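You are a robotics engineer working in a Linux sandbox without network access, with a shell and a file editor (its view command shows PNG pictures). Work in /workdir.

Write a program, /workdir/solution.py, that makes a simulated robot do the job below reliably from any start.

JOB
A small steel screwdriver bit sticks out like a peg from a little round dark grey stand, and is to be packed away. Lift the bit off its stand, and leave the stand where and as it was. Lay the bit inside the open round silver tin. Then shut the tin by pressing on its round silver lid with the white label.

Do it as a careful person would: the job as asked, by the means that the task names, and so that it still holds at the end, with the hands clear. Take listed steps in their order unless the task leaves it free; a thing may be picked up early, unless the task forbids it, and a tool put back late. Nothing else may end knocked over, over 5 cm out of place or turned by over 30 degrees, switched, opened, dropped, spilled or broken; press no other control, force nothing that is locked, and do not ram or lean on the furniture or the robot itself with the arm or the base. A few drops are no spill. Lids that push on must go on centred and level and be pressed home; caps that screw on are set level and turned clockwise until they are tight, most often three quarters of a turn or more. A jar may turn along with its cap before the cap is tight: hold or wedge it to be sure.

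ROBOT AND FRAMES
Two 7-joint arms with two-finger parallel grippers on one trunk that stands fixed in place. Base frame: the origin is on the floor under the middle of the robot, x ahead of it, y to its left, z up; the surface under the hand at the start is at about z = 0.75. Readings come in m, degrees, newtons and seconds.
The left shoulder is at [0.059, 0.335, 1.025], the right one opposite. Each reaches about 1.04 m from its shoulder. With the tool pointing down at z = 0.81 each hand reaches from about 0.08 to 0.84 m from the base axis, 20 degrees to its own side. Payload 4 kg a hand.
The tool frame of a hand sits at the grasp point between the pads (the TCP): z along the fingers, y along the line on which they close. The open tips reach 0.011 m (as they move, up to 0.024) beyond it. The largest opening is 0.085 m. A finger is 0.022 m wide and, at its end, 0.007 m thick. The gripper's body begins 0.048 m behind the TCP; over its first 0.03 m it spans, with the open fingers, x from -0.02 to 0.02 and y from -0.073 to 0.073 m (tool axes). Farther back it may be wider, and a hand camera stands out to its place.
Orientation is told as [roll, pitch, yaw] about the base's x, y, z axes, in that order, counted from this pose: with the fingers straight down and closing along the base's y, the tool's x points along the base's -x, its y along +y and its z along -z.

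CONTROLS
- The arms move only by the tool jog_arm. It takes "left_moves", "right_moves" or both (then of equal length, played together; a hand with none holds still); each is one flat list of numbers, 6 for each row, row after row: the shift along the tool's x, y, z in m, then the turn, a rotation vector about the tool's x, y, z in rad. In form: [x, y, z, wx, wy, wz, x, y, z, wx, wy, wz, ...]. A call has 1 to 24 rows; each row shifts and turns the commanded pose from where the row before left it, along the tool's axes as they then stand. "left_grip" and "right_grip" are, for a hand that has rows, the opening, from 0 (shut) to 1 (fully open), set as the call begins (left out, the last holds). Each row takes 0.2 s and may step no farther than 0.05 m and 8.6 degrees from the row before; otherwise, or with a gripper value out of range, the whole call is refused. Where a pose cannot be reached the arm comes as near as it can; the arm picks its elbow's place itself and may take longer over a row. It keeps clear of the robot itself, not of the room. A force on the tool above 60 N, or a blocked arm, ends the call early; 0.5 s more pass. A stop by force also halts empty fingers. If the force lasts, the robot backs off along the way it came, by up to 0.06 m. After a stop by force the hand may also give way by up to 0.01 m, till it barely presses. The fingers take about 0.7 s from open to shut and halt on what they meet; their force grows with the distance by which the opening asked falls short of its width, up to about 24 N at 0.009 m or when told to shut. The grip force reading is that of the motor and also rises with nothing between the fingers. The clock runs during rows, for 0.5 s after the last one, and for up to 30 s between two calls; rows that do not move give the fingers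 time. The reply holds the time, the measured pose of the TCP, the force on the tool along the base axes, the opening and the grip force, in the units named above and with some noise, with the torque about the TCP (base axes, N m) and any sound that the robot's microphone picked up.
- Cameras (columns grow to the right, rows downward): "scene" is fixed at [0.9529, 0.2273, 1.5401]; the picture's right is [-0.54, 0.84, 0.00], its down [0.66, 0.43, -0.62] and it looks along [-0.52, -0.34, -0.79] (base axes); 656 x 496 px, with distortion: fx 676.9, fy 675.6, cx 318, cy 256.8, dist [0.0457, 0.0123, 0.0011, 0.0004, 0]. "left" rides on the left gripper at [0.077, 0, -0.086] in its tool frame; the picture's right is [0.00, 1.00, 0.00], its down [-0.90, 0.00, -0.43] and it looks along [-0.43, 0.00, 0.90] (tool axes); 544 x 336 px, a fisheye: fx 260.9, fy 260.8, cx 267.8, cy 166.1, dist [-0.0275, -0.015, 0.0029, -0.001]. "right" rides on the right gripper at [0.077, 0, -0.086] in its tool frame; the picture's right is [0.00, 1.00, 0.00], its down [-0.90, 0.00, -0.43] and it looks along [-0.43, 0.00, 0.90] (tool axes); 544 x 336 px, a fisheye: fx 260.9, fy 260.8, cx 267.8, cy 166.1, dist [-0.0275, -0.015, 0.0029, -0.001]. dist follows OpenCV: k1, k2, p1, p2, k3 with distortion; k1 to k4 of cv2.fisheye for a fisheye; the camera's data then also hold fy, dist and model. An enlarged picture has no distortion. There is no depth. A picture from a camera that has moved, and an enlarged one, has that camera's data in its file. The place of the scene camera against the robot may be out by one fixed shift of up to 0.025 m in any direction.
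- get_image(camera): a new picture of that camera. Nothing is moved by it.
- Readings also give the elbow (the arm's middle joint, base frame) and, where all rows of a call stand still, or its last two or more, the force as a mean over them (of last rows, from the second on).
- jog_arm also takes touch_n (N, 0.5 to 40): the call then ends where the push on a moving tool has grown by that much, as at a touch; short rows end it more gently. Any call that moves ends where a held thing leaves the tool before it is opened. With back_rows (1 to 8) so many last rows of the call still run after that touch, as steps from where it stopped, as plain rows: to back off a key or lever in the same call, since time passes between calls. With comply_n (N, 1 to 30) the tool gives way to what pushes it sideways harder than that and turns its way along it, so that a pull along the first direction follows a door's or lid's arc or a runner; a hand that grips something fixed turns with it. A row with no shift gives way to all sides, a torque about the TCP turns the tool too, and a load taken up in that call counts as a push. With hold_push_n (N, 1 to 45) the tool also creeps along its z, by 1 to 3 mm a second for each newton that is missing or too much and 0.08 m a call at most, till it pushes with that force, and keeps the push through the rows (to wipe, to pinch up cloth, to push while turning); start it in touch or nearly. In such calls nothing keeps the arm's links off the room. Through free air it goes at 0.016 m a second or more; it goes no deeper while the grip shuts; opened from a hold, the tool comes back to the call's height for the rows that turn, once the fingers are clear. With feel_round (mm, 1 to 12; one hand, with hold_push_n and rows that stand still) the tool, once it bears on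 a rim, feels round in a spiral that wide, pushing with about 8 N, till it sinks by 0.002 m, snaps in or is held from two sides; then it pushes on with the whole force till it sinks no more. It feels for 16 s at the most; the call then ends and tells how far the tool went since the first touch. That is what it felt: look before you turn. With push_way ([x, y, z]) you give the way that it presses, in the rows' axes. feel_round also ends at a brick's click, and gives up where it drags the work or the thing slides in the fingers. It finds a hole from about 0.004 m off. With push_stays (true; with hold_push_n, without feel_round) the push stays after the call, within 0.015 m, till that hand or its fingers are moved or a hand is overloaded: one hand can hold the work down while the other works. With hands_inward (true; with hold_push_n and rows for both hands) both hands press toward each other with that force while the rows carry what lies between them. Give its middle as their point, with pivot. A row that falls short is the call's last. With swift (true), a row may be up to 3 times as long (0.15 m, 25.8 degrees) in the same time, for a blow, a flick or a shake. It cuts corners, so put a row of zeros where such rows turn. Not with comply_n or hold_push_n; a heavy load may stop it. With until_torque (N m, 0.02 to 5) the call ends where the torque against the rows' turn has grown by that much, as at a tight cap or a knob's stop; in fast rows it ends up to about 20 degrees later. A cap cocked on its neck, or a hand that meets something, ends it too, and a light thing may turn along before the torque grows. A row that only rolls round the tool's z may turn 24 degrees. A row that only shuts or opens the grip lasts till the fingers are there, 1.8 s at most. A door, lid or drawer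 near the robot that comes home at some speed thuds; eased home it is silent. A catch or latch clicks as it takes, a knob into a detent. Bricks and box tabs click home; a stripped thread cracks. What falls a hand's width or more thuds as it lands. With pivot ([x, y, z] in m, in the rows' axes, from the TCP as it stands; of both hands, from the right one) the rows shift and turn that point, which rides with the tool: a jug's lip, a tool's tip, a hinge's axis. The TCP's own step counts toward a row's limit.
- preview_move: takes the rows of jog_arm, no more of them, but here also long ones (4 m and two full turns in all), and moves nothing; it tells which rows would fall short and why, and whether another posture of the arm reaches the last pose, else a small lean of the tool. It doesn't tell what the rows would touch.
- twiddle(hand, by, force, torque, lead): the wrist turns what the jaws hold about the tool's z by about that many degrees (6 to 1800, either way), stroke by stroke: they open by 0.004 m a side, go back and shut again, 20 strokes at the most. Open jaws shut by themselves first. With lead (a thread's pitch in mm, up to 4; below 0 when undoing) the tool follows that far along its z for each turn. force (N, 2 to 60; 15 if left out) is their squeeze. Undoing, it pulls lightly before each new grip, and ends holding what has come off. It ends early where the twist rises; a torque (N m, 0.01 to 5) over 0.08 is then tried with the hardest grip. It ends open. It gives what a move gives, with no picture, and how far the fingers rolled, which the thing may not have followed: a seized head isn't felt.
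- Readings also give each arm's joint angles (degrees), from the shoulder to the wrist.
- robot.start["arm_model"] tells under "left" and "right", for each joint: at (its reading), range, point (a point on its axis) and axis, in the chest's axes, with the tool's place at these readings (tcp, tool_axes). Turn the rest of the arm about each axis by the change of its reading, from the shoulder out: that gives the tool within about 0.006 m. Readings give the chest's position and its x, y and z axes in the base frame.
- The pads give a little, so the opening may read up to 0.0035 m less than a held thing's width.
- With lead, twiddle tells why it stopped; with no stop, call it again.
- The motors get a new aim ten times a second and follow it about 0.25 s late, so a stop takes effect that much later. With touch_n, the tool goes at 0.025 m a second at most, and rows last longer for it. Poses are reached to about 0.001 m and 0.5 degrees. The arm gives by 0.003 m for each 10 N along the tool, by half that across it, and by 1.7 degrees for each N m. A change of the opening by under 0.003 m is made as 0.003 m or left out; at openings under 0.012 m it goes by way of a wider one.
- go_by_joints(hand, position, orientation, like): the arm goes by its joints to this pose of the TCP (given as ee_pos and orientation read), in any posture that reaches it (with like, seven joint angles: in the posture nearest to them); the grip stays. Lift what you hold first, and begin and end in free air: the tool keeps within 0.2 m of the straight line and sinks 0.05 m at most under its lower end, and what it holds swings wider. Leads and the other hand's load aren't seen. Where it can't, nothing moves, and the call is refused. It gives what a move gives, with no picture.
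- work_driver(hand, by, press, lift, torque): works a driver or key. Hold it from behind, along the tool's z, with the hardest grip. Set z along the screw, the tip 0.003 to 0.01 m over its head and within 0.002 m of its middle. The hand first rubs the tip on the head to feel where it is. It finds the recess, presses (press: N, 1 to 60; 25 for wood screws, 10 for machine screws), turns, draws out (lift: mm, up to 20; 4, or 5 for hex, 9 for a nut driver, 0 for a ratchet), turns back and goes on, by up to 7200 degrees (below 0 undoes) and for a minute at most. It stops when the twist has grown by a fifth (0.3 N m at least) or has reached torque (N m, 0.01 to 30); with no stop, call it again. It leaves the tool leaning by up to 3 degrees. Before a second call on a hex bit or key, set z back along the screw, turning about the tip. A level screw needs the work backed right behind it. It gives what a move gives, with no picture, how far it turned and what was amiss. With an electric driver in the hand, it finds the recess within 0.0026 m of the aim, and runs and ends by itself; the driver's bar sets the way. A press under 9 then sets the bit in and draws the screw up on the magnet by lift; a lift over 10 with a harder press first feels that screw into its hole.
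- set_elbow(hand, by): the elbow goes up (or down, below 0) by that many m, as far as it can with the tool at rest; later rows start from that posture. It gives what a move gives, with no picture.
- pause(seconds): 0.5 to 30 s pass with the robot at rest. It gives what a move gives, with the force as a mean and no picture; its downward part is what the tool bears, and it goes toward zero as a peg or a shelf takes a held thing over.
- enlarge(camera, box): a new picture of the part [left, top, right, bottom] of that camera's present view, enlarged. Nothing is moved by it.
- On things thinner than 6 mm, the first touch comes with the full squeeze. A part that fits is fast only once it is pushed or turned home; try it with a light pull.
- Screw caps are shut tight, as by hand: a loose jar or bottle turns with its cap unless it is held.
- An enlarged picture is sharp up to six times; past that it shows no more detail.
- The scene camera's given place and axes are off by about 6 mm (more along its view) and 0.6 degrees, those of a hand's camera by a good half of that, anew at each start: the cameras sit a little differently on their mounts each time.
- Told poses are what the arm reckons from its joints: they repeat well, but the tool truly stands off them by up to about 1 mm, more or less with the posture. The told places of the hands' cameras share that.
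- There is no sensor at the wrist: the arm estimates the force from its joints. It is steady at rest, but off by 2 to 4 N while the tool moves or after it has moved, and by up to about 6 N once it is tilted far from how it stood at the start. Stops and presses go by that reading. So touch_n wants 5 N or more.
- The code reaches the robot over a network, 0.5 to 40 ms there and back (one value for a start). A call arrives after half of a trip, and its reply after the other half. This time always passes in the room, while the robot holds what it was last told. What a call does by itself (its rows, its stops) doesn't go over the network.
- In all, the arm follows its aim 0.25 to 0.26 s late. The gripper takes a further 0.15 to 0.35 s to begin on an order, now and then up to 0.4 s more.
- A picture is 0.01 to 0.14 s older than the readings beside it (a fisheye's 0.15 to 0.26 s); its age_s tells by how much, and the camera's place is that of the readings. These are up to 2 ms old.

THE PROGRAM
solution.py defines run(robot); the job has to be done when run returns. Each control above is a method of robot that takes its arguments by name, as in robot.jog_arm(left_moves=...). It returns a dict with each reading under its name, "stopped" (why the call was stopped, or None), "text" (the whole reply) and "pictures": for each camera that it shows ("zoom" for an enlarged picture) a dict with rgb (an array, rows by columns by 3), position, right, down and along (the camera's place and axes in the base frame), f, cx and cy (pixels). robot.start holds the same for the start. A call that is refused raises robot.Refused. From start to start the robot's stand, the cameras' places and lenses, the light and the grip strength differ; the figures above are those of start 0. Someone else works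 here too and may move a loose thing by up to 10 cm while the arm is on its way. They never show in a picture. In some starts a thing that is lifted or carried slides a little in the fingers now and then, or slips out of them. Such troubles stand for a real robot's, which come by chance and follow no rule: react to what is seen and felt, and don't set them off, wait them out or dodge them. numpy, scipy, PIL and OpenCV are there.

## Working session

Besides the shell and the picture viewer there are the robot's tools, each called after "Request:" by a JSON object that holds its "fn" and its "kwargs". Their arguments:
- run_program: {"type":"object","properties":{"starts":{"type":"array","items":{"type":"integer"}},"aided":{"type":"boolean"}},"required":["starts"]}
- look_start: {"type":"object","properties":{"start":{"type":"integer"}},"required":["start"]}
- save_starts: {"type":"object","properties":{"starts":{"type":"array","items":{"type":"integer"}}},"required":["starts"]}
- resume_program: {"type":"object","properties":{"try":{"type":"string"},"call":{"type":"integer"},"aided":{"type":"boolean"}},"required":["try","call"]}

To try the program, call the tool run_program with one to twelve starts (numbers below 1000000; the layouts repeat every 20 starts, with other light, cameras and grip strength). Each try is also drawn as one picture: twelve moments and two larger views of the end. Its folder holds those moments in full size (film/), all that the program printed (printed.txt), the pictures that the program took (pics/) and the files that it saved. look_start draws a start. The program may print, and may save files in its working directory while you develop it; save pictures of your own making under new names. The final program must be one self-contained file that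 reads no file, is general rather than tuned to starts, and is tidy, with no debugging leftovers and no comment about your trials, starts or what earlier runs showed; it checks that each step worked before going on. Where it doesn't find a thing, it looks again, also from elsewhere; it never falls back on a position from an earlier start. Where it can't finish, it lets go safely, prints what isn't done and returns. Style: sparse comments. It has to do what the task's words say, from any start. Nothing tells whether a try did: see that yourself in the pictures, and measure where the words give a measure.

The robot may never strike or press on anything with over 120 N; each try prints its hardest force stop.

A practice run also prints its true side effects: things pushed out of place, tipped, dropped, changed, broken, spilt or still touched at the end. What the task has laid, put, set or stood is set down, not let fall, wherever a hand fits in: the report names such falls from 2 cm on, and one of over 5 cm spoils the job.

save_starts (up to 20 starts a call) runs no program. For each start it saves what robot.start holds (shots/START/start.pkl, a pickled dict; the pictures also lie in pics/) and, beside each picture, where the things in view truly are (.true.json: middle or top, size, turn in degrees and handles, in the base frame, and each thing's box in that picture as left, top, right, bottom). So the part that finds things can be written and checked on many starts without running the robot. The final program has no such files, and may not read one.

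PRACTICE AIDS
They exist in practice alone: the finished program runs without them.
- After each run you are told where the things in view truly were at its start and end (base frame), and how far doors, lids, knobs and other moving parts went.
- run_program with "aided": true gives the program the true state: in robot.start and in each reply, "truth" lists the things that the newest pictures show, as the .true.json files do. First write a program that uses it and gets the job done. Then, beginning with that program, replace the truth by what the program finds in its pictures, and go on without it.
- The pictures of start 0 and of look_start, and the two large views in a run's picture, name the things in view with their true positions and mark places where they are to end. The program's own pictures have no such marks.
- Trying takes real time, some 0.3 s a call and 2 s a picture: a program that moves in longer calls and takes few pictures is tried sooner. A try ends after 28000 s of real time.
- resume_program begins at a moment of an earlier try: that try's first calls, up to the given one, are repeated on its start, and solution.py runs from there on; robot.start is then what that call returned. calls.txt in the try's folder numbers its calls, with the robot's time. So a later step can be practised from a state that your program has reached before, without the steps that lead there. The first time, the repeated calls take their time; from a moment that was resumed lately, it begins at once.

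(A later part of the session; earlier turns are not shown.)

```bash
cd /workdir && awk '/> pull_bit/{p=1} p' runs/029_start39/say.txt | grep -v round_cand | cut -c1-210 | head -150
```

```text
> pull_bit .
> hold_stand .
> stand_grips .
  #110 jog r 88.5 [0.7076, -0.0615, 0.8934] [-0.3, 10.0, -157.0] F [-1.9, -1.8, 0.3] gap 0.0851 q [19, 55, -9, 49, 8, 67, -3] 
< stand_grips . = [[[ 0.1284 -0.9592  0.252 ] [-0.4355 -0.2829 -0.8546] [ 0.891   0.     -0.454 ]], [[ 0.7029  0.3976  0.5898] [ 0.3046 -0.9175  0.2556] [ 0.6428 -0.     -0.766 ]]] 0.0s pic 48
  #114 jog r 91.1 [0.7905, -0.1159, 0.8782] [-0.1, 39.9, -156.7] F [-1.6, -2.8, 1.0] gap 0.0851 q [6, 49, -14, 78, 11, 14, 2] 
< measure . right stand [ 0.8267 -0.1006  0.7565] = Fit([ 0.8255 -0.0994  0.7565] lean [0. 0.] share 1.00) 0.0s pic 49
  #118 jog r 93.4 [0.7477, -0.1326, 0.9516] [0.1, 40.3, -156.5] F [-1.6, -3.0, 1.3] gap 0.0133 q [3, 38, -16, 86, 10, 17, 2] 
  #120 jog l 96.4 [0.7713, 0.0877, 0.9138] [-0.3, 62.8, 106.1] F [1.1, -1.1, 0.6] gap 0.0451 q [-24, 76, -63, 60, -2, 43, 83] 
  #122 jog l 97.9 [0.8112, -0.0495, 0.8303] [-0.2, 62.7, 106.4] F [-0.6, -2.5, -0.8] gap 0.0451 q [-5, 87, -61, 42, -2, 40, 83] 
< measure . left stand [ 0.8255 -0.0994  0.757 ] = Fit([ 0.8252 -0.0992  0.757 ] lean [0. 0.] share 0.97) 0.0s pic 50
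  #126 jog l 100.8 [0.8207, -0.0837, 0.7793] [-0.2, 62.8, 106.4] F [-2.8, -2.5, -1.6] gap 0.0451 q [1, 93, -61, 31, -2, 42, 86] 
< measure . left stand [ 0.8252 -0.0992  0.757 ] = Fit([ 0.8252 -0.0988  0.757 ] lean [0. 0.] share 0.97) 0.0s pic 51
  #130 jog l 103.2 [0.8207, -0.0834, 0.7727] [-0.1, 62.8, 106.5] F [-1.4, -2.5, 0.5] gap 0.0451 q [1, 94, -61, 31, -2, 42, 86] 
  #131 jog l 105.0 [0.8207, -0.0834, 0.7726] [-0.1, 62.8, 106.5] F [-1.4, -2.5, 0.8] gap 0.0269 q [1, 94, -61, 31, -2, 42, 86] 
< hold_stand . = [[ 0.8187 -0.1023  0.7993], [[ 0.7029  0.3976  0.5898] [ 0.3046 -0.9175  0.2556] [ 0.6428 -0.     -0.766 ]]] 0.2s pic 51
  #133 jog r 106.1 [0.8078, -0.1069, 0.8564] [0.1, 40.3, -156.5] F [-0.4, -1.0, 0.8] gap 0.0133 q [8, 53, -13, 75, 11, 13, 2] 
  #135 jog r 107.6 [0.8186, -0.102, 0.8145] [0.1, 40.2, -156.5] F [-2.0, -2.7, 0.9] gap 0.0133 q [9, 58, -12, 73, 11, 10, 2] 
  #137 jog r 109.3 [0.8187, -0.1025, 0.8001] [0.1, 40.2, -156.5] F [-1.5, -1.6, 0.9] gap 0.0133 q [9, 59, -11, 73, 11, 9, 2] 
  #138 jog r 110.8 [0.8188, -0.1027, 0.8] [0.1, 40.2, -156.5] F [-1.4, -2.1, 0.6] gap 0.0028 q [9, 59, -11, 73, 11, 9, 2] 
  #140 jog r 112.5 [0.8185, -0.1027, 0.8049] [0.1, 40.2, -156.5] F [-0.5, -2.4, -0.9] gap 0.0028 q [9, 59, -11, 73, 11, 9, 2] 
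  #142 jog r 114.8 [0.8187, -0.1025, 0.8214] [0.1, 40.2, -156.5] F [-0.1, -2.1, -0.4] gap 0.0028 q [8, 57, -12, 72, 11, 11, 2]  heard: pop
  #143 jog l 116.9 [0.8205, -0.0833, 0.7729] [-0.1, 62.8, 106.5] F [0.1, -2.9, 0.7] gap 0.0448 q [1, 94, -61, 31, -2, 42, 86] 
  #145 jog l 118.8 [0.8054, -0.0324, 0.8107] [-0.1, 62.8, 106.5] F [2.1, -2.5, 0.6] gap 0.0448 q [-8, 88, -61, 45, -2, 38, 85] 
  #147 jog l 120.9 [0.7705, 0.0867, 0.9034] [-0.1, 62.8, 106.5] F [0.1, -2.4, -0.5] gap 0.0444 q [-24, 77, -63, 61, -3, 42, 84] 
  #149 jog l 122.0 [0.6947, 0.1134, 0.9497] [-0.3, 62.7, 106.5] F [2.7, -1.4, 0.1] gap 0.0448 q [-35, 69, -66, 80, -4, 35, 83] 
  #150 go_ l 127.0 [0.4504, 0.3295, 1.0003] [0.0, 10.3, -179.9] F [0.3, -2.1, -2.2] gap 0.0448 q [-20, 8, -22, 108, 4, 54, -4] 
< pull_bit . = [[-0.0213  0.      0.0368] [-0.0046 -0.      0.0169]] 0.2s pic 51
> lay_bit . [[-0.0213  0.      0.0368] [-0.0046 -0.      0.0169]]
  #152 jog r 128.5 [0.7825, -0.0747, 0.8199] [20.1, 32.3, -115.8] F [-1.1, -1.6, 0.1] gap 0.0 q [5, 57, -21, 75, 26, 14, 24] stopped in row 5 (right hand): the held thing left the tool; the commanded pose is no
  #154 jog r 129.2 [0.783, -0.0754, 0.8298] [19.9, 32.4, -116.0] F [-1.4, -1.4, 0.8] gap 0.0 q [5, 56, -22, 75, 25, 16, 24] 
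  #156 jog r 131.6 [0.6055, 0.0509, 0.8219] [0.0, 25.0, -144.4] F [-1.8, -2.7, 0.5] gap 0.0851 q [31, 47, -7, 86, 11, 22, -8] 
< measure . right tin [0.6305 0.0705 0.7715] = Fit([0.6304 0.0704 0.7715] lean [0. 0.] share 1.00) 0.0s pic 52
< fit_bit [.] [0.6304 0.0704 0.7505] 0.028 0.029500000000000002 = [Bit(0.02 [0.6029 0.0654 0.7505] [0. 1. 0.]), Bit(0.31 [0.6189 0.0959 0.7505] [0. 0. 1.])] 0.2s pic 52
  #160 jog r 134.4 [0.6, 0.0486, 0.8176] [0.2, 31.9, -144.3] F [-0.2, -2.9, 0.7] gap 0.0851 q [33, 45, -3, 96, 12, 8, -11] 
< measure . right tin [0.6304 0.0704 0.7715] = Fit([0.6303 0.0707 0.7715] lean [0. 0.] share 1.00) 0.0s pic 53
< fit_bit [.] [0.6303 0.0707 0.7505] 0.028 0.029500000000000002 = [Bit(0.00 [0.6103 0.0897 0.7505] [0.91 0.42 0.  ]), Bit(0.37 [0.6118 0.0917 0.7505] [0. 0. 1.])] 0.2s pic 53
< bit_in_tin . = False 0.4s pic 53
> find_bit . [ 0.7825 -0.0747  0.7495]
  #164 jog r 137.3 [0.7306, -0.0931, 0.9122] [-0.2, 20.1, -160.0] F [-2.2, -1.4, 0.6] gap 0.0851 q [16, 48, -8, 62, 7, 50, -4] 
< small_things . [ 0.7825 -0.0747  0.7495] 0.1 . = [[ 0.8034 -0.0975  0.7495]] 0.1s pic 54
  #168 jog r 139.8 [0.7728, -0.1076, 0.8122] [0.0, 25.1, -162.3] F [-0.6, -0.9, 1.4] gap 0.0851 q [14, 56, -6, 66, 8, 33, -5] 
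  #172 jog r 143.1 [0.7399, -0.0898, 0.8122] [0.0, 50.2, 172.9] F [0.5, -1.9, 0.9] gap 0.0851 q [56, 61, 43, 92, -6, -2, -46] 
  #176 jog r 147.6 [0.7691, -0.1416, 0.8122] [0.2, 45.0, -127.4] F [-1.0, -3.4, 1.0] gap 0.0851 q [-28, 79, -71, 76, 63, 30, 15] 
< fit_bit [., ., .] [ 0.8034 -0.0975  0.7495] 0.016 = [Bit(0.81 [ 0.8034 -0.099   0.7495] [-0.17  0.98  0.  ]), Bit(0.39 [ 0.8009 -0.0915  0.7495] [0. 0. 1.])] 0.2s pic 57
< examine_bit . [ 0.8034 -0.0975  0.7495] = Bit(0.81 [ 0.8034 -0.099   0.7495] [-0.17  0.98  0.  ]) 0.3s pic 57
< find_bit . [ 0.7825 -0.0747  0.7495] = Bit(0.81 [ 0.8034 -0.099   0.7495] [-0.17  0.98  0.  ]) 0.3s pic 57
> pick_bit . Bit(0.81 [ 0.8034 -0.099   0.7495] [-0.17  0.98  0.  ])
  #180 jog r 151.5 [0.7477, -0.117, 0.8924] [-0.2, 10.0, -162.5] F [-0.4, -1.6, 1.0] gap 0.0851 q [3, 65, -53, 40, 49, 78, -17] 
  #184 jog r 155.6 [0.8029, -0.105, 0.8253] [0.0, 35.1, -102.3] F [-1.5, -2.4, 1.6] gap 0.0175 q [-8, 84, -80, 30, 48, 71, 61] 
  #186 jog r 157.1 [0.8034, -0.1048, 0.7849] [0.1, 35.2, -102.3] F [-2.4, -2.1, 3.9] gap 0.0171 q [-8, 87, -79, 31, 48, 68, 63] 
  #188 jog r 158.6 [0.8044, -0.1051, 0.7843] [0.7, 35.4, -102.0] F [-4.5, -2.9, 12.2] gap 0.0171 q [-8, 87, -79, 32, 48, 67, 63] 
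  #189 jog r 159.7 [0.8062, -0.1062, 0.7834] [0.7, 35.4, -102.4] F [-0.3, -3.2, 10.4] gap 0.0 q [-8, 88, -79, 31, 48, 67, 62] 
  #190 jog r 162.8 [0.8066, -0.1054, 0.7839] [0.2, 34.8, -102.2] F [-1.2, -2.1, 2.5] gap 0.0168 q [-7, 88, -78, 29, 48, 69, 63] 
< pick_bit . Bit(0.81 [ 0.8034 -0.099   0.7495] [-0.17  0.98  0.  ]) = None 0.1s pic 58
  #192 jog r 163.9 [0.8026, -0.1044, 0.8287] [0.1, 34.8, -102.3] F [-2.8, -2.8, 0.0] gap 0.0168 q [-7, 84, -78, 29, 47, 71, 61] 
  #194 jog r 166.1 [0.6045, 0.052, 0.8214] [0.1, 25.0, -144.7] F [-2.1, -2.9, 0.8] gap 0.0847 q [29, 47, -11, 86, 19, 23, -15] 
< measure . right tin [0.6303 0.0707 0.7715] = Fit([0.6304 0.0705 0.7715] lean [0. 0.] share 1.00) 0.0s pic 59
< fit_bit [.] [0.6304 0.0705 0.7505] 0.028 0.029500000000000002 = [Bit(0.03 [0.6029 0.066  0.7505] [0. 1. 0.]), Bit(0.33 [0.6179 0.0955 0.7505] [0. 0. 1.])] 0.2s pic 59
  #198 jog r 168.1 [0.6003, 0.0491, 0.8173] [0.0, 32.1, -144.5] F [-1.7, -3.3, 0.7] gap 0.0847 q [32, 45, -5, 96, 21, 8, -19] 
< measure . right tin [0.6304 0.0705 0.7715] = Fit([0.6305 0.0705 0.7715] lean [0. 0.] share 1.00) 0.1s pic 60
< fit_bit [.] [0.6305 0.0705 0.7505] 0.028 0.029500000000000002 = [Bit(0.00 [0.6095 0.089  0.7505] [1. 0. 0.]), Bit(0.36 [0.6095 0.089  0.7505] [0. 0. 1.])] 0.2s pic 60
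< bit_in_tin . = False 0.5s pic 60
> find_bit . [ 0.8066 -0.1054  0.7495]
  #202 jog r 171.4 [0.7542, -0.1219, 0.9126] [0.0, 19.9, -163.0] F [-0.4, -1.4, 0.8] gap 0.0847 q [10, 51, -16, 58, 15, 54, -8] 
< small_things . [ 0.8066 -0.1054  0.7495] 0.1 . = [[ 0.8034 -0.0971  0.7495], [ 0.842  -0.0967  0.7495], [ 0.7921 -0.1769  0.7495], [ 0.7176 -0.0709  0.7495]] 0.1s pic 61
  #206 jog r 173.7 [0.7733, -0.1066, 0.812] [-0.1, 24.7, -162.5] F [-1.2, -1.5, 0.7] gap 0.0847 q [12, 57, -12, 65, 17, 35, -11] 
  #210 jog r 176.6 [0.7399, -0.0886, 0.8122] [0.1, 50.1, 172.7] F [1.3, -2.0, 0.3] gap 0.0847 q [56, 62, 44, 92, 5, -2, -57] 
  #214 jog r 180.3 [0.7697, -0.1428, 0.8115] [-0.3, 44.8, -127.6] F [-1.7, -2.0, 0.7] gap 0.0847 q [7, 58, 10, 77, 102, -42, -70] 
< fit_bit [., ., .] [ 0.8034 -0.0971  0.7495] 0.016 = [Bit(0.77 [ 0.8034 -0.0991  0.7495] [-0.17  0.98  0.  ]), Bit(0.39 [ 0.8009 -0.0906  0.7495] [0. 0. 1.])] 0.2s pic 64
< examine_bit . [ 0.8034 -0.0971  0.7495] = Bit(0.77 [ 0.8034 -0.0991  0.7495] [-0.17  0.98  0.  ]) 0.3s pic 64
< find_bit . [ 0.8066 -0.1054  0.7495] = Bit(0.77 [ 0.8034 -0.0991  0.7495] [-0.17  0.98  0.  ]) 0.4s pic 64
> pick_bit . Bit(0.77 [ 0.8034 -0.0991  0.7495] [-0.17  0.98  0.  ])
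  #218 jog r 183.8 [0.7472, -0.1169, 0.8919] [0.1, 10.0, -162.4] F [-1.4, -0.7, 1.4] gap 0.0847 q [35, 66, 67, 44, 119, -83, -158] 
  #222 jog r 187.5 [0.8026, -0.1093, 0.8234] [-0.1, 44.7, -97.5] F [-2.6, -1.0, 0.3] gap 0.0168 q [8, 78, 39, 28, 96, -84, -81] 
  #224 jog r 189.0 [0.8027, -0.1089, 0.7824] [0.0, 44.8, -97.5] F [-2.3, -2.2, 3.1] gap 0.0168 q [8, 82, 38, 28, 95, -82, -79] 
  #226 jog r 190.5 [0.8041, -0.1089, 0.7823] [1.0, 45.2, -96.7] F [-4.1, -3.9, 10.5] gap 0.0168 q [8, 82, 38, 29, 95, -81, -77] 
  #227 jog r 191.8 [0.8033, -0.1091, 0.778] [0.1, 45.1, -97.3] F [-3.7, -4.3, 6.7] gap 0.0 q [8, 82, 38, 28, 95, -82, -78] 
  #228 jog r 193.9 [0.8032, -0.1091, 0.7784] [0.1, 45.2, -97.3] F [-2.1, -3.1, 0.5] gap 0.0168 q [8, 82, 38, 28, 95, -82, -78] 
< pick_bit . Bit(0.77 [ 0.8034 -0.0991  0.7495] [-0.17  0.98  0.  ]) = None 0.1s pic 65
  #230 jog r 195.0 [0.8022, -0.1098, 0.829] [0.1, 45.0, -97.3] F [-2.2, -2.3, 1.2] gap 0.0168 q [8, 78, 39, 29, 96, -84, -81] 
  #232 jog r 197.6 [0.6044, 0.0516, 0.8214] [0.0, 25.2, -144.8] F [-1.9, -1.4, 0.6] gap 0.0851 q [67, 60, 61, 88, 103, -49, -127] 
< measure . right tin [0.6305 0.0705 0.7715] = Fit([0.6306 0.0707 0.7715] lean [0. 0.] share 1.00) 0.0s pic 66
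< fit_bit [.] [0.6306 0.0707 0.7505] 0.028 0.029500000000000002 = [Bit(0.02 [0.6031 0.0657 0.7505] [0. 1. 0.]), Bit(0.33 [0.6191 0.0962 0.7505] [0. 0. 1.])] 0.2s pic 66
  #236 jog r 199.6 [0.6003, 0.0485, 0.8177] [0.2, 32.0, -144.5] F [-1.2, -2.7, 1.4] gap 0.0851 q [66, 55, 53, 97, 91, -37, -111] 
< measure . right tin [0.6306 0.0707 0.7715] = Fit([0.6302 0.0704 0.7715] lean [0. 0.] share 1.00) 0.0s pic 67
< fit_bit [.] [0.6302 0.0704 0.7505] 0.028 0.029500000000000002 = [Bit(0.00 [0.6107 0.0904 0.7505] [0.82 0.57 0.  ]), Bit(0.39 [0.6117 0.0914 0.7505] [0. 0. 1.])] 0.2s pic 67
< bit_in_tin . = False 0.5s pic 67
> find_bit . [ 0.8032 -0.1091  0.7495]
  #240 jog r 203.5 [0.7506, -0.1241, 0.9131] [0.3, 20.1, -163.3] F [-1.4, -3.1, 0.0] gap 0.0851 q [41, 60, 65, 61, 119, -68, -150] 
< small_things . [ 0.8032 -0.1091  0.7495] 0.1 . = [[ 0.8042 -0.0969  0.7495], [ 0.8446 -0.0961  0.7495], [ 0.7168 -0.0712  0.7495]] 0.1s pic 68
  #244 jog r 206.5 [0.7744, -0.1066, 0.8121] [0.1, 24.9, -162.4] F [-1.3, -1.4, 1.1] gap 0.0847 q [42, 67, 59, 66, 109, -53, -142] 
  #248 jog r 209.0 [0.7417, -0.0892, 0.8126] [0.1, 50.0, 172.6] F [0.6, -2.9, 0.4] gap 0.0851 q [63, 69, 60, 92, 80, -14, -142] 
  #252 jog r 212.5 [0.7706, -0.1422, 0.8123] [0.1, 44.7, -127.2] F [-1.8, -1.5, 1.0] gap 0.0851 q [33, 77, 72, 79, 62, -83, -77] 
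< fit_bit [., ., .] [ 0.8042 -0.0969  0.7495] 0.016 = [Bit(0.79 [ 0.8042 -0.0989  0.7495] [-0.17  0.98  0.  ]), Bit(0.41 [ 0.8012 -0.0904  0.7495] [0. 0. 1.])] 0.2s pic 71
< examine_bit . [ 0.8042 -0.0969  0.7495] = Bit(0.79 [ 0.8042 -0.0989  0.7495] [-0.17  0.98  0.  ]) 0.3s pic 71
< find_bit . [ 0.8032 -0.1091  0.7495] = Bit(0.79 [ 0.8042 -0.0989  0.7495] [-0.17  0.98  0.  ]) 0.4s pic 71
> pick_bit . Bit(0.79 [ 0.8042 -0.0989  0.7495] [-0.17  0.98  0.  ])
  #256 jog r 215.8 [0.7492, -0.1165, 0.8919] [0.2, 10.0, -162.4] F [-1.0, -0.1, 1.4] gap 0.0851 q [37, 72, 86, 43, 101, -91, -156] 
  #260 jog r 219.3 [0.8035, -0.1037, 0.8252] [0.2, 35.0, -102.4] F [-2.8, -2.1, 2.4] gap 0.0171 q [18, 79, 66, 33, 81, -87, -88] 
  #262 jog r 221.5 [0.8036, -0.1039, 0.7833] [0.2, 34.9, -102.4] F [-1.9, -1.9, 1.0] gap 0.0171 q [18, 82, 65, 34, 80, -85, -86] 
  #264 jog r 223.0 [0.804, -0.1038, 0.7766] [0.3, 35.0, -102.4] F [-2.1, -2.0, 1.9] gap 0.0171 q [18, 82, 65, 34, 80, -84, -86] 
  #265 jog r 224.3 [0.8046, -0.1038, 0.7792] [0.5, 35.2, -102.3] F [-1.1, -2.2, 6.9] gap 0.0 q [18, 82, 65, 34, 80, -84, -86] 
  #266 jog r 226.5 [0.8045, -0.1039, 0.7795] [0.5, 35.2, -102.3] F [-1.1, -1.7, 1.2] gap 0.0168 q [18, 82, 65, 34, 80, -84, -85] 
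< pick_bit . Bit(0.79 [ 0.8042 -0.0989  0.7495] [-0.17  0.98  0.  ]) = None 0.0s pic 72
  #268 jog r 227.7 [0.8039, -0.104, 0.8306] [0.1, 34.8, -102.6] F [-3.0, -1.8, 0.0] gap 0.0168 q [17, 78, 66, 32, 82, -87, -89] 
  #270 jog r 230.5 [0.6057, 0.0512, 0.8211] [0.3, 25.0, -144.6] F [-0.8, -1.6, 0.9] gap 0.0851 q [71, 70, 78, 88, 90, -64, -125] 
< measure . right tin [0.6302 0.0704 0.7715] = Fit([0.6305 0.0706 0.7715] lean [0. 0.] share 1.00) 0.0s pic 73
< fit_bit [.] [0.6305 0.0706 0.7505] 0.028 0.029500000000000002 = [Bit(0.03 [0.603  0.0656 0.7505] [0. 1. 0.]), Bit(0.33 [0.619  0.0961 0.7505] [0. 0. 1.])] 0.2s pic 73
  #274 jog r 232.5 [0.6002, 0.0486, 0.8171] [0.0, 31.8, -144.6] F [-0.7, -1.9, 1.2] gap 0.0851 q [74, 69, 76, 97, 80, -58, -114] 
< measure . right tin [0.6305 0.0706 0.7715] = Fit([0.6305 0.0706 0.7715] lean [0. 0.] share 1.00) 0.0s pic 74
< fit_bit [.] [0.6305 0.0706 0.7505] 0.028 0.029500000000000002 = [Bit(0.00 [0.6055 0.0831 0.7505] [0.57 0.82 0.  ]), Bit(0.32 [0.6095 0.0891 0.7505] [0. 0. 1.])] 0.1s pic 74
< bit_in_tin . = False 0.4s pic 74
> find_bit . [ 0.8045 -0.1039  0.7495]
  #278 jog r 235.6 [0.7528, -0.12, 0.9133] [0.1, 20.0, -162.8] F [-0.1, -0.2, 0.3] gap 0.0851 q [44, 67, 82, 60, 103, -78, -146] 
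< small_things . [ 0.8045 -0.1039  0.7495] 0.1 . = [[ 0.8068 -0.0941  0.7495], [ 0.8452 -0.0958  0.7495], [ 0.7175 -0.0699  0.7495]] 0.1s pic 75
  #282 jog r 238.5 [0.7768, -0.104, 0.8136] [-0.1, 25.1, -162.5] F [-1.5, -1.8, -0.4] gap 0.0851 q [45, 75, 77, 66, 93, -65, -140] 
  #286 jog r 241.2 [0.7431, -0.086, 0.813] [0.1, 50.2, 172.8] F [0.6, -2.6, 0.3] gap 0.0851 q [69, 83, 80, 92, 77, -32, -153] 
  #290 jog r 244.4 [0.7725, -0.1393, 0.8131] [0.2, 44.8, -126.9] F [-1.4, -3.2, 1.5] gap 0.0851 q [35, 86, 88, 78, 49, -93, -85] 
< fit_bit [., ., .] [ 0.8068 -0.0941  0.7495] 0.016 = [Bit(0.83 [ 0.8058 -0.0981  0.7495] [0.17 0.98 0.  ]), Bit(0.46 [ 0.8048 -0.0971  0.7495] [0. 0. 1.])] 0.2s pic 78
< examine_bit . [ 0.8068 -0.0941  0.7495] = Bit(0.83 [ 0.8058 -0.0981  0.7495] [0.17 0.98 0.  ]) 0.3s pic 78
< find_bit . [ 0.8045 -0.1039  0.7495] = Bit(0.83 [ 0.8058 -0.0981  0.7495] [0.17 0.98 0.  ]) 0.4s pic 78
> pick_bit . Bit(0.83 [ 0.8058 -0.0981  0.7495] [0.17 0.98 0.  ])
  #294 jog r 248.4 [0.7497, -0.1161, 0.8913] [0.0, 10.0, -162.6] F [-0.4, -1.3, -0.2] gap 0.0851 q [37, 76, 98, 42, 90, -96, -156] 
  #298 jog r 251.4 [0.8043, -0.1034, 0.8252] [0.2, 25.2, -117.3] F [-2.3, -2.6, 0.6] gap 0.0168 q [27, 81, 88, 40, 73, -88, -105] 
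  #300 jog r 253.6 [0.8059, -0.1035, 0.7843] [0.0, 24.8, -117.5] F [-1.1, -2.4, 1.4] gap 0.0168 q [27, 84, 86, 40, 73, -86, -104] 
  #302 jog r 255.1 [0.8056, -0.1041, 0.7786] [0.2, 24.9, -117.5] F [-2.2, -2.6, 2.6] gap 0.0168 q [27, 85, 86, 40, 73, -85, -104] 
  #303 jog r 256.4 [0.8047, -0.1035, 0.7771] [0.1, 24.9, -117.5] F [-3.4, -2.0, 3.7] gap 0.0028 q [27, 85, 86, 41, 72, -85, -103] 
  #305 jog r 257.4 [0.8049, -0.1044, 0.7791] [0.2, 24.9, -117.5] F [-2.6, -1.3, 0.3] gap 0.0 q [27, 84, 86, 41, 73, -85, -104] stopped in row 3 (right hand): the force on the tool passed its limit at 60 N (the 
  #307 jog r 258.6 [0.8051, -0.104, 0.8297] [0.2, 24.9, -117.5] F [-1.6, -1.7, 0.4] gap 0.0 q [26, 80, 86, 38, 75, -88, -106] 
  #309 jog r 260.7 [0.6044, 0.0525, 0.8208] [-0.1, 25.1, -144.6] F [-0.3, -2.6, 0.0] gap 0.0851 q [73, 80, 93, 88, 79, -78, -127] 
< measure . right tin [0.6305 0.0706 0.7715] = Fit([0.6306 0.0709 0.7715] lean [0. 0.] share 1.00) 0.0s pic 80
< fit_bit [.] [0.6306 0.0709 0.7505] 0.028 0.029500000000000002 = [Bit(0.03 [0.6031 0.0659 0.7505] [0. 1. 0.]), Bit(0.33 [0.6191 0.0964 0.7505] [0. 0. 1.])] 0.2s pic 80
  #313 jog r 262.6 [0.6005, 0.0491, 0.8165] [0.1, 32.0, -144.4] F [-0.9, -2.7, 0.0] gap 0.0851 q [76, 82, 92, 97, 71, -74, -119] 
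< measure . right tin [0.6306 0.0709 0.7715] = Fit([0.6304 0.0705 0.7715] lean [0. 0.] share 1.00) 0.0s pic 81
< fit_bit [.] [0.6304 0.0705 0.7505] 0.028 0.029500000000000002 = [Bit(0.00 [0.6109 0.0905 0.7505] [0.82 0.57 0.  ]), Bit(0.38 [0.6119 0.0915 0.7505] [0. 0. 1.])] 0.1s pic 81
< bit_in_tin . = False 0.4s pic 81
> find_bit . [ 0.8049 -0.1044  0.7495]
  #317 jog r 266.4 [0.7535, -0.1182, 0.9113] [0.3, 20.1, -162.7] F [-0.3, -2.7, 0.8] gap 0.0851 q [44, 73, 95, 60, 91, -86, -146] 
< small_things . [ 0.8049 -0.1044  0.7495] 0.1 . = [[ 0.8458 -0.0952  0.7495], [ 0.7919 -0.1769  0.7495]] 0.1s pic 82
  #321 jog r 268.6 [0.8161, -0.1033, 0.8111] [-0.1, 24.9, -163.2] F [-1.4, -1.6, 1.7] gap 0.0851 q [40, 83, 92, 54, 82, -74, -148] 
  #325 jog r 271.9 [0.7832, -0.0864, 0.8118] [-0.1, 49.8, 171.9] F [1.0, -2.4, 0.2] gap 0.0851 q [65, 93, 95, 83, 75, -45, -166] 
  #329 jog r 275.2 [0.8119, -0.1393, 0.8122] [0.1, 44.8, -128.1] F [-0.8, -2.7, 1.8] gap 0.0851 q [31, 93, 100, 68, 39, -94, -97] 
< fit_bit [., ., .] [ 0.8458 -0.0952  0.7495] 0.016 = [Bit(0.30 [ 0.8428 -0.0987  0.7495] [-0.94  0.34  0.  ]), Bit(0.61 [ 0.8363 -0.0962  0.7495] [0. 0. 1.])] 0.2s pic 85
< examine_bit . [ 0.8458 -0.0952  0.7495] = Bit(0.61 [ 0.8363 -0.0962  0.7495] [0. 0. 1.]) 0.3s pic 85
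< find_bit . [ 0.8049 -0.1044  0.7495] = Bit(0.61 [ 0.8363 -0.0962  0.7495] [0. 0. 1.]) 0.3s pic 85
> pick_bit . Bit(0.61 [ 0.8363 -0.0962  0.7495] [0. 0. 1.])
  #333 jog r 278.9 [0.7692, -0.117, 0.885] [0.0, 14.9, -163.0] F [-0.3, -1.2, 0.6] gap 0.0851 q [37, 82, 112, 47, 74, -98, -155] 
  #337 jog r 281.3 [0.8304, -0.0981, 0.8339] [0.0, 39.9, -162.8] F [0.3, -2.7, 1.0] gap 0.0168 q [46, 93, 107, 71, 56, -74, -140] 
  #339 jog r 283.6 [0.8302, -0.0981, 0.7926] [0.0, 40.0, -162.7] F [-0.7, -2.5, 1.4] gap 0.0168 q [47, 97, 105, 72, 53, -71, -138] 
```

View /workdir/runs/029_start39/film.png

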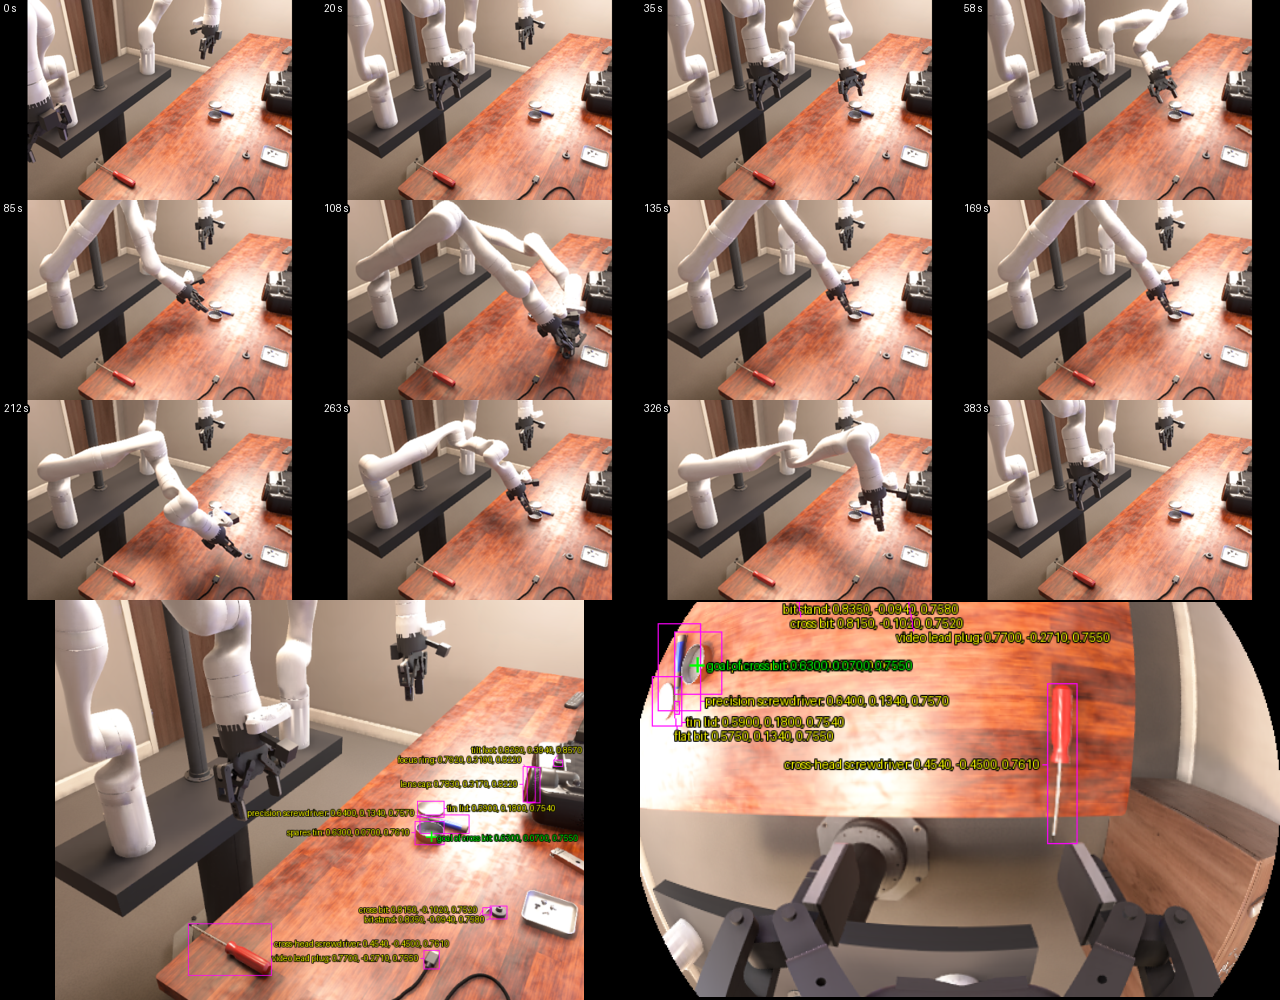

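```bash
cd /workdir && grep -n "#305" runs/029_start39/say.txt | cut -c100-500; grep -h -A7 "^> pick_bit" runs/02[0-9]_*/say.txt | grep -v "^>" | grep -v PREV | awk '/jog/{print $1,$5,$6,$7,$8,$9,$10,$12,$13,$14,$16}' | head -90
```

```text
[27, 84, 86, 41, 73, -85, -104] stopped in row 3 (right hand): the force on the tool passed its limit at 60 N (the readings are from after the stop); the commanded pose is now the measured one
#147 [0.7733, -0.1503, 0.8851] [0.1, 14.9, -165.4] [-0.9, 0.8, 0.4] 0.0853
#151 [0.8424, -0.1323, 0.8251] [0.1, 25.0, 159.4] [0.4, -0.4, -0.5] 0.0168
#153 [0.8415, -0.1331, 0.7832] [0.1, 25.0, 159.6] [-1.9, -1.0, -1.8] 0.0168
#155 [0.8422, -0.1327, 0.7766] [0.1, 25.0, 159.6] [-1.4, -1.0, -0.1] 0.0168
#156 [0.8424, -0.1323, 0.7765] [0.0, 25.2, 159.5] [-0.9, -1.1, 1.7] 0.004
#158 [0.8421, -0.1321, 0.8115] [0.0, 25.1, 159.5] [-0.3, -0.7, 0.3] 0.004
#149 [0.6294, -0.0126, 0.891] [0.0, 9.9, -150.7] [-0.4, -0.8, -0.6] 0.0853
#154 [0.5594, -0.0511, 0.9503] [0.0, 10.2, -150.6] [0.4, -1.7, -0.2] 0.0853
#157 [0.6795, 0.0154, 0.8239] [0.0, 25.0, 144.6] [-0.3, -1.4, -0.7] 0.0172
#159 [0.6798, 0.0164, 0.7822] [0.0, 25.0, 144.6] [-0.3, -0.4, -0.9] 0.0172
#161 [0.6801, 0.0172, 0.7763] [-0.1, 25.1, 144.6] [-0.6, -0.2, 2.5] 0.0172
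#192 [0.6349, -0.0141, 0.8901] [0.0, 10.2, -151.1] [-1.3, -2.4, -1.6] 0.0853
#196 [0.6861, 0.0158, 0.824] [0.0, 25.0, -75.8] [-0.1, -0.7, 0.5] 0.0172
#198 [0.6856, 0.016, 0.7816] [-0.1, 25.1, -75.9] [0.4, 0.2, -1.1] 0.0172
#200 [0.6864, 0.016, 0.7761] [0.0, 25.1, -75.8] [-1.1, 0.1, 1.8] 0.0172
#201 [0.6867, 0.0155, 0.777] [0.2, 25.3, -75.8] [-1.4, 0.0, 3.5] 0.0041
#203 [0.6859, 0.0154, 0.8097] [0.1, 25.1, -75.8] [-0.8, -0.2, -2.5] 0.0041
#180 [0.7477, -0.117, 0.8924] [-0.2, 10.0, -162.5] [-0.4, -1.6, 1.0] 0.0851
#184 [0.8029, -0.105, 0.8253] [0.0, 35.1, -102.3] [-1.5, -2.4, 1.6] 0.0175
#186 [0.8034, -0.1048, 0.7849] [0.1, 35.2, -102.3] [-2.4, -2.1, 3.9] 0.0171
#188 [0.8044, -0.1051, 0.7843] [0.7, 35.4, -102.0] [-4.5, -2.9, 12.2] 0.0171
#189 [0.8062, -0.1062, 0.7834] [0.7, 35.4, -102.4] [-0.3, -3.2, 10.4] 0.0
#190 [0.8066, -0.1054, 0.7839] [0.2, 34.8, -102.2] [-1.2, -2.1, 2.5] 0.0168
#218 [0.7472, -0.1169, 0.8919] [0.1, 10.0, -162.4] [-1.4, -0.7, 1.4] 0.0847
#222 [0.8026, -0.1093, 0.8234] [-0.1, 44.7, -97.5] [-2.6, -1.0, 0.3] 0.0168
#224 [0.8027, -0.1089, 0.7824] [0.0, 44.8, -97.5] [-2.3, -2.2, 3.1] 0.0168
#226 [0.8041, -0.1089, 0.7823] [1.0, 45.2, -96.7] [-4.1, -3.9, 10.5] 0.0168
#227 [0.8033, -0.1091, 0.778] [0.1, 45.1, -97.3] [-3.7, -4.3, 6.7] 0.0
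#228 [0.8032, -0.1091, 0.7784] [0.1, 45.2, -97.3] [-2.1, -3.1, 0.5] 0.0168
#256 [0.7492, -0.1165, 0.8919] [0.2, 10.0, -162.4] [-1.0, -0.1, 1.4] 0.0851
#260 [0.8035, -0.1037, 0.8252] [0.2, 35.0, -102.4] [-2.8, -2.1, 2.4] 0.0171
#262 [0.8036, -0.1039, 0.7833] [0.2, 34.9, -102.4] [-1.9, -1.9, 1.0] 0.0171
#264 [0.804, -0.1038, 0.7766] [0.3, 35.0, -102.4] [-2.1, -2.0, 1.9] 0.0171
#265 [0.8046, -0.1038, 0.7792] [0.5, 35.2, -102.3] [-1.1, -2.2, 6.9] 0.0
#266 [0.8045, -0.1039, 0.7795] [0.5, 35.2, -102.3] [-1.1, -1.7, 1.2] 0.0168
#294 [0.7497, -0.1161, 0.8913] [0.0, 10.0, -162.6] [-0.4, -1.3, -0.2] 0.0851
#298 [0.8043, -0.1034, 0.8252] [0.2, 25.2, -117.3] [-2.3, -2.6, 0.6] 0.0168
#300 [0.8059, -0.1035, 0.7843] [0.0, 24.8, -117.5] [-1.1, -2.4, 1.4] 0.0168
#302 [0.8056, -0.1041, 0.7786] [0.2, 24.9, -117.5] [-2.2, -2.6, 2.6] 0.0168
#303 [0.8047, -0.1035, 0.7771] [0.1, 24.9, -117.5] [-3.4, -2.0, 3.7] 0.0028
#305 [0.8049, -0.1044, 0.7791] [0.2, 24.9, -117.5] [-2.6, -1.3, 0.3] 0.0
#307 [0.8051, -0.104, 0.8297] [0.2, 24.9, -117.5] [-1.6, -1.7, 0.4] 0.0
#333 [0.7692, -0.117, 0.885] [0.0, 14.9, -163.0] [-0.3, -1.2, 0.6] 0.0851
#337 [0.8304, -0.0981, 0.8339] [0.0, 39.9, -162.8] [0.3, -2.7, 1.0] 0.0168
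#339 [0.8302, -0.0981, 0.7926] [0.0, 40.0, -162.7] [-0.7, -2.5, 1.4] 0.0168
#341 [0.83, -0.0976, 0.7844] [0.0, 39.9, -162.7] [-0.9, -2.2, 1.2] 0.0168
#342 [0.83, -0.0976, 0.7844] [0.0, 39.9, -162.7] [-0.8, -2.0, 1.0] 0.0105
#343 [0.83, -0.0975, 0.7844] [0.0, 39.9, -162.7] [-0.7, -2.0, 0.9] 0.0171
#371 [0.7694, -0.1161, 0.886] [0.0, 14.8, -162.8] [-1.5, -2.7, 0.0] 0.0851
#375 [0.8291, -0.0961, 0.8343] [-0.2, 40.1, -162.8] [-1.4, -2.1, -0.4] 0.0168
#377 [0.8295, -0.0966, 0.7924] [-0.1, 40.1, -162.8] [-0.1, -2.4, 1.4] 0.0168
#379 [0.8294, -0.0965, 0.7846] [-0.2, 40.0, -162.8] [-1.1, -2.7, 1.7] 0.0168
#380 [0.8294, -0.0965, 0.7846] [-0.2, 40.0, -162.8] [-1.2, -2.6, 2.0] 0.0095
#381 [0.8293, -0.0965, 0.7846] [-0.2, 40.0, -162.8] [-1.2, -3.0, 1.8] 0.0168
#409 [0.7687, -0.1142, 0.8867] [0.0, 15.1, -162.8] [-1.2, -0.9, 0.6] 0.0851
#413 [0.8296, -0.0978, 0.8349] [-0.3, 39.8, -147.9] [-1.3, -1.8, 0.7] 0.0164
#415 [0.8296, -0.0968, 0.7928] [-0.3, 39.7, -148.0] [-0.6, -2.0, 0.8] 0.0164
#417 [0.8296, -0.0972, 0.7854] [-0.3, 39.7, -147.9] [-0.1, -2.2, 0.3] 0.0164
#418 [0.8295, -0.0973, 0.7855] [-0.3, 40.2, -148.0] [-0.9, -2.4, 1.8] 0.0105
#419 [0.8295, -0.0973, 0.7855] [-0.3, 40.2, -148.0] [-0.8, -2.4, 1.4] 0.0171
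#180 [0.7062, -0.0945, 0.8919] [0.3, 10.1, -159.8] [-1.4, -1.6, -2.3] 0.0853
#184 [0.7608, -0.0743, 0.8251] [0.2, 25.0, -140.0] [-0.9, -1.4, -1.3] 0.0172
#186 [0.7608, -0.0747, 0.7829] [0.2, 25.1, -139.6] [-0.2, -1.2, -1.1] 0.0172
#188 [0.761, -0.0743, 0.7759] [0.2, 25.1, -139.5] [-1.2, -1.0, 1.4] 0.0172
#189 [0.7609, -0.0742, 0.7759] [0.2, 25.1, -139.5] [-0.4, -1.0, 1.9] 0.0041
#191 [0.7602, -0.074, 0.8116] [0.2, 25.1, -139.5] [-0.1, 0.8, -2.9] 0.0041
```

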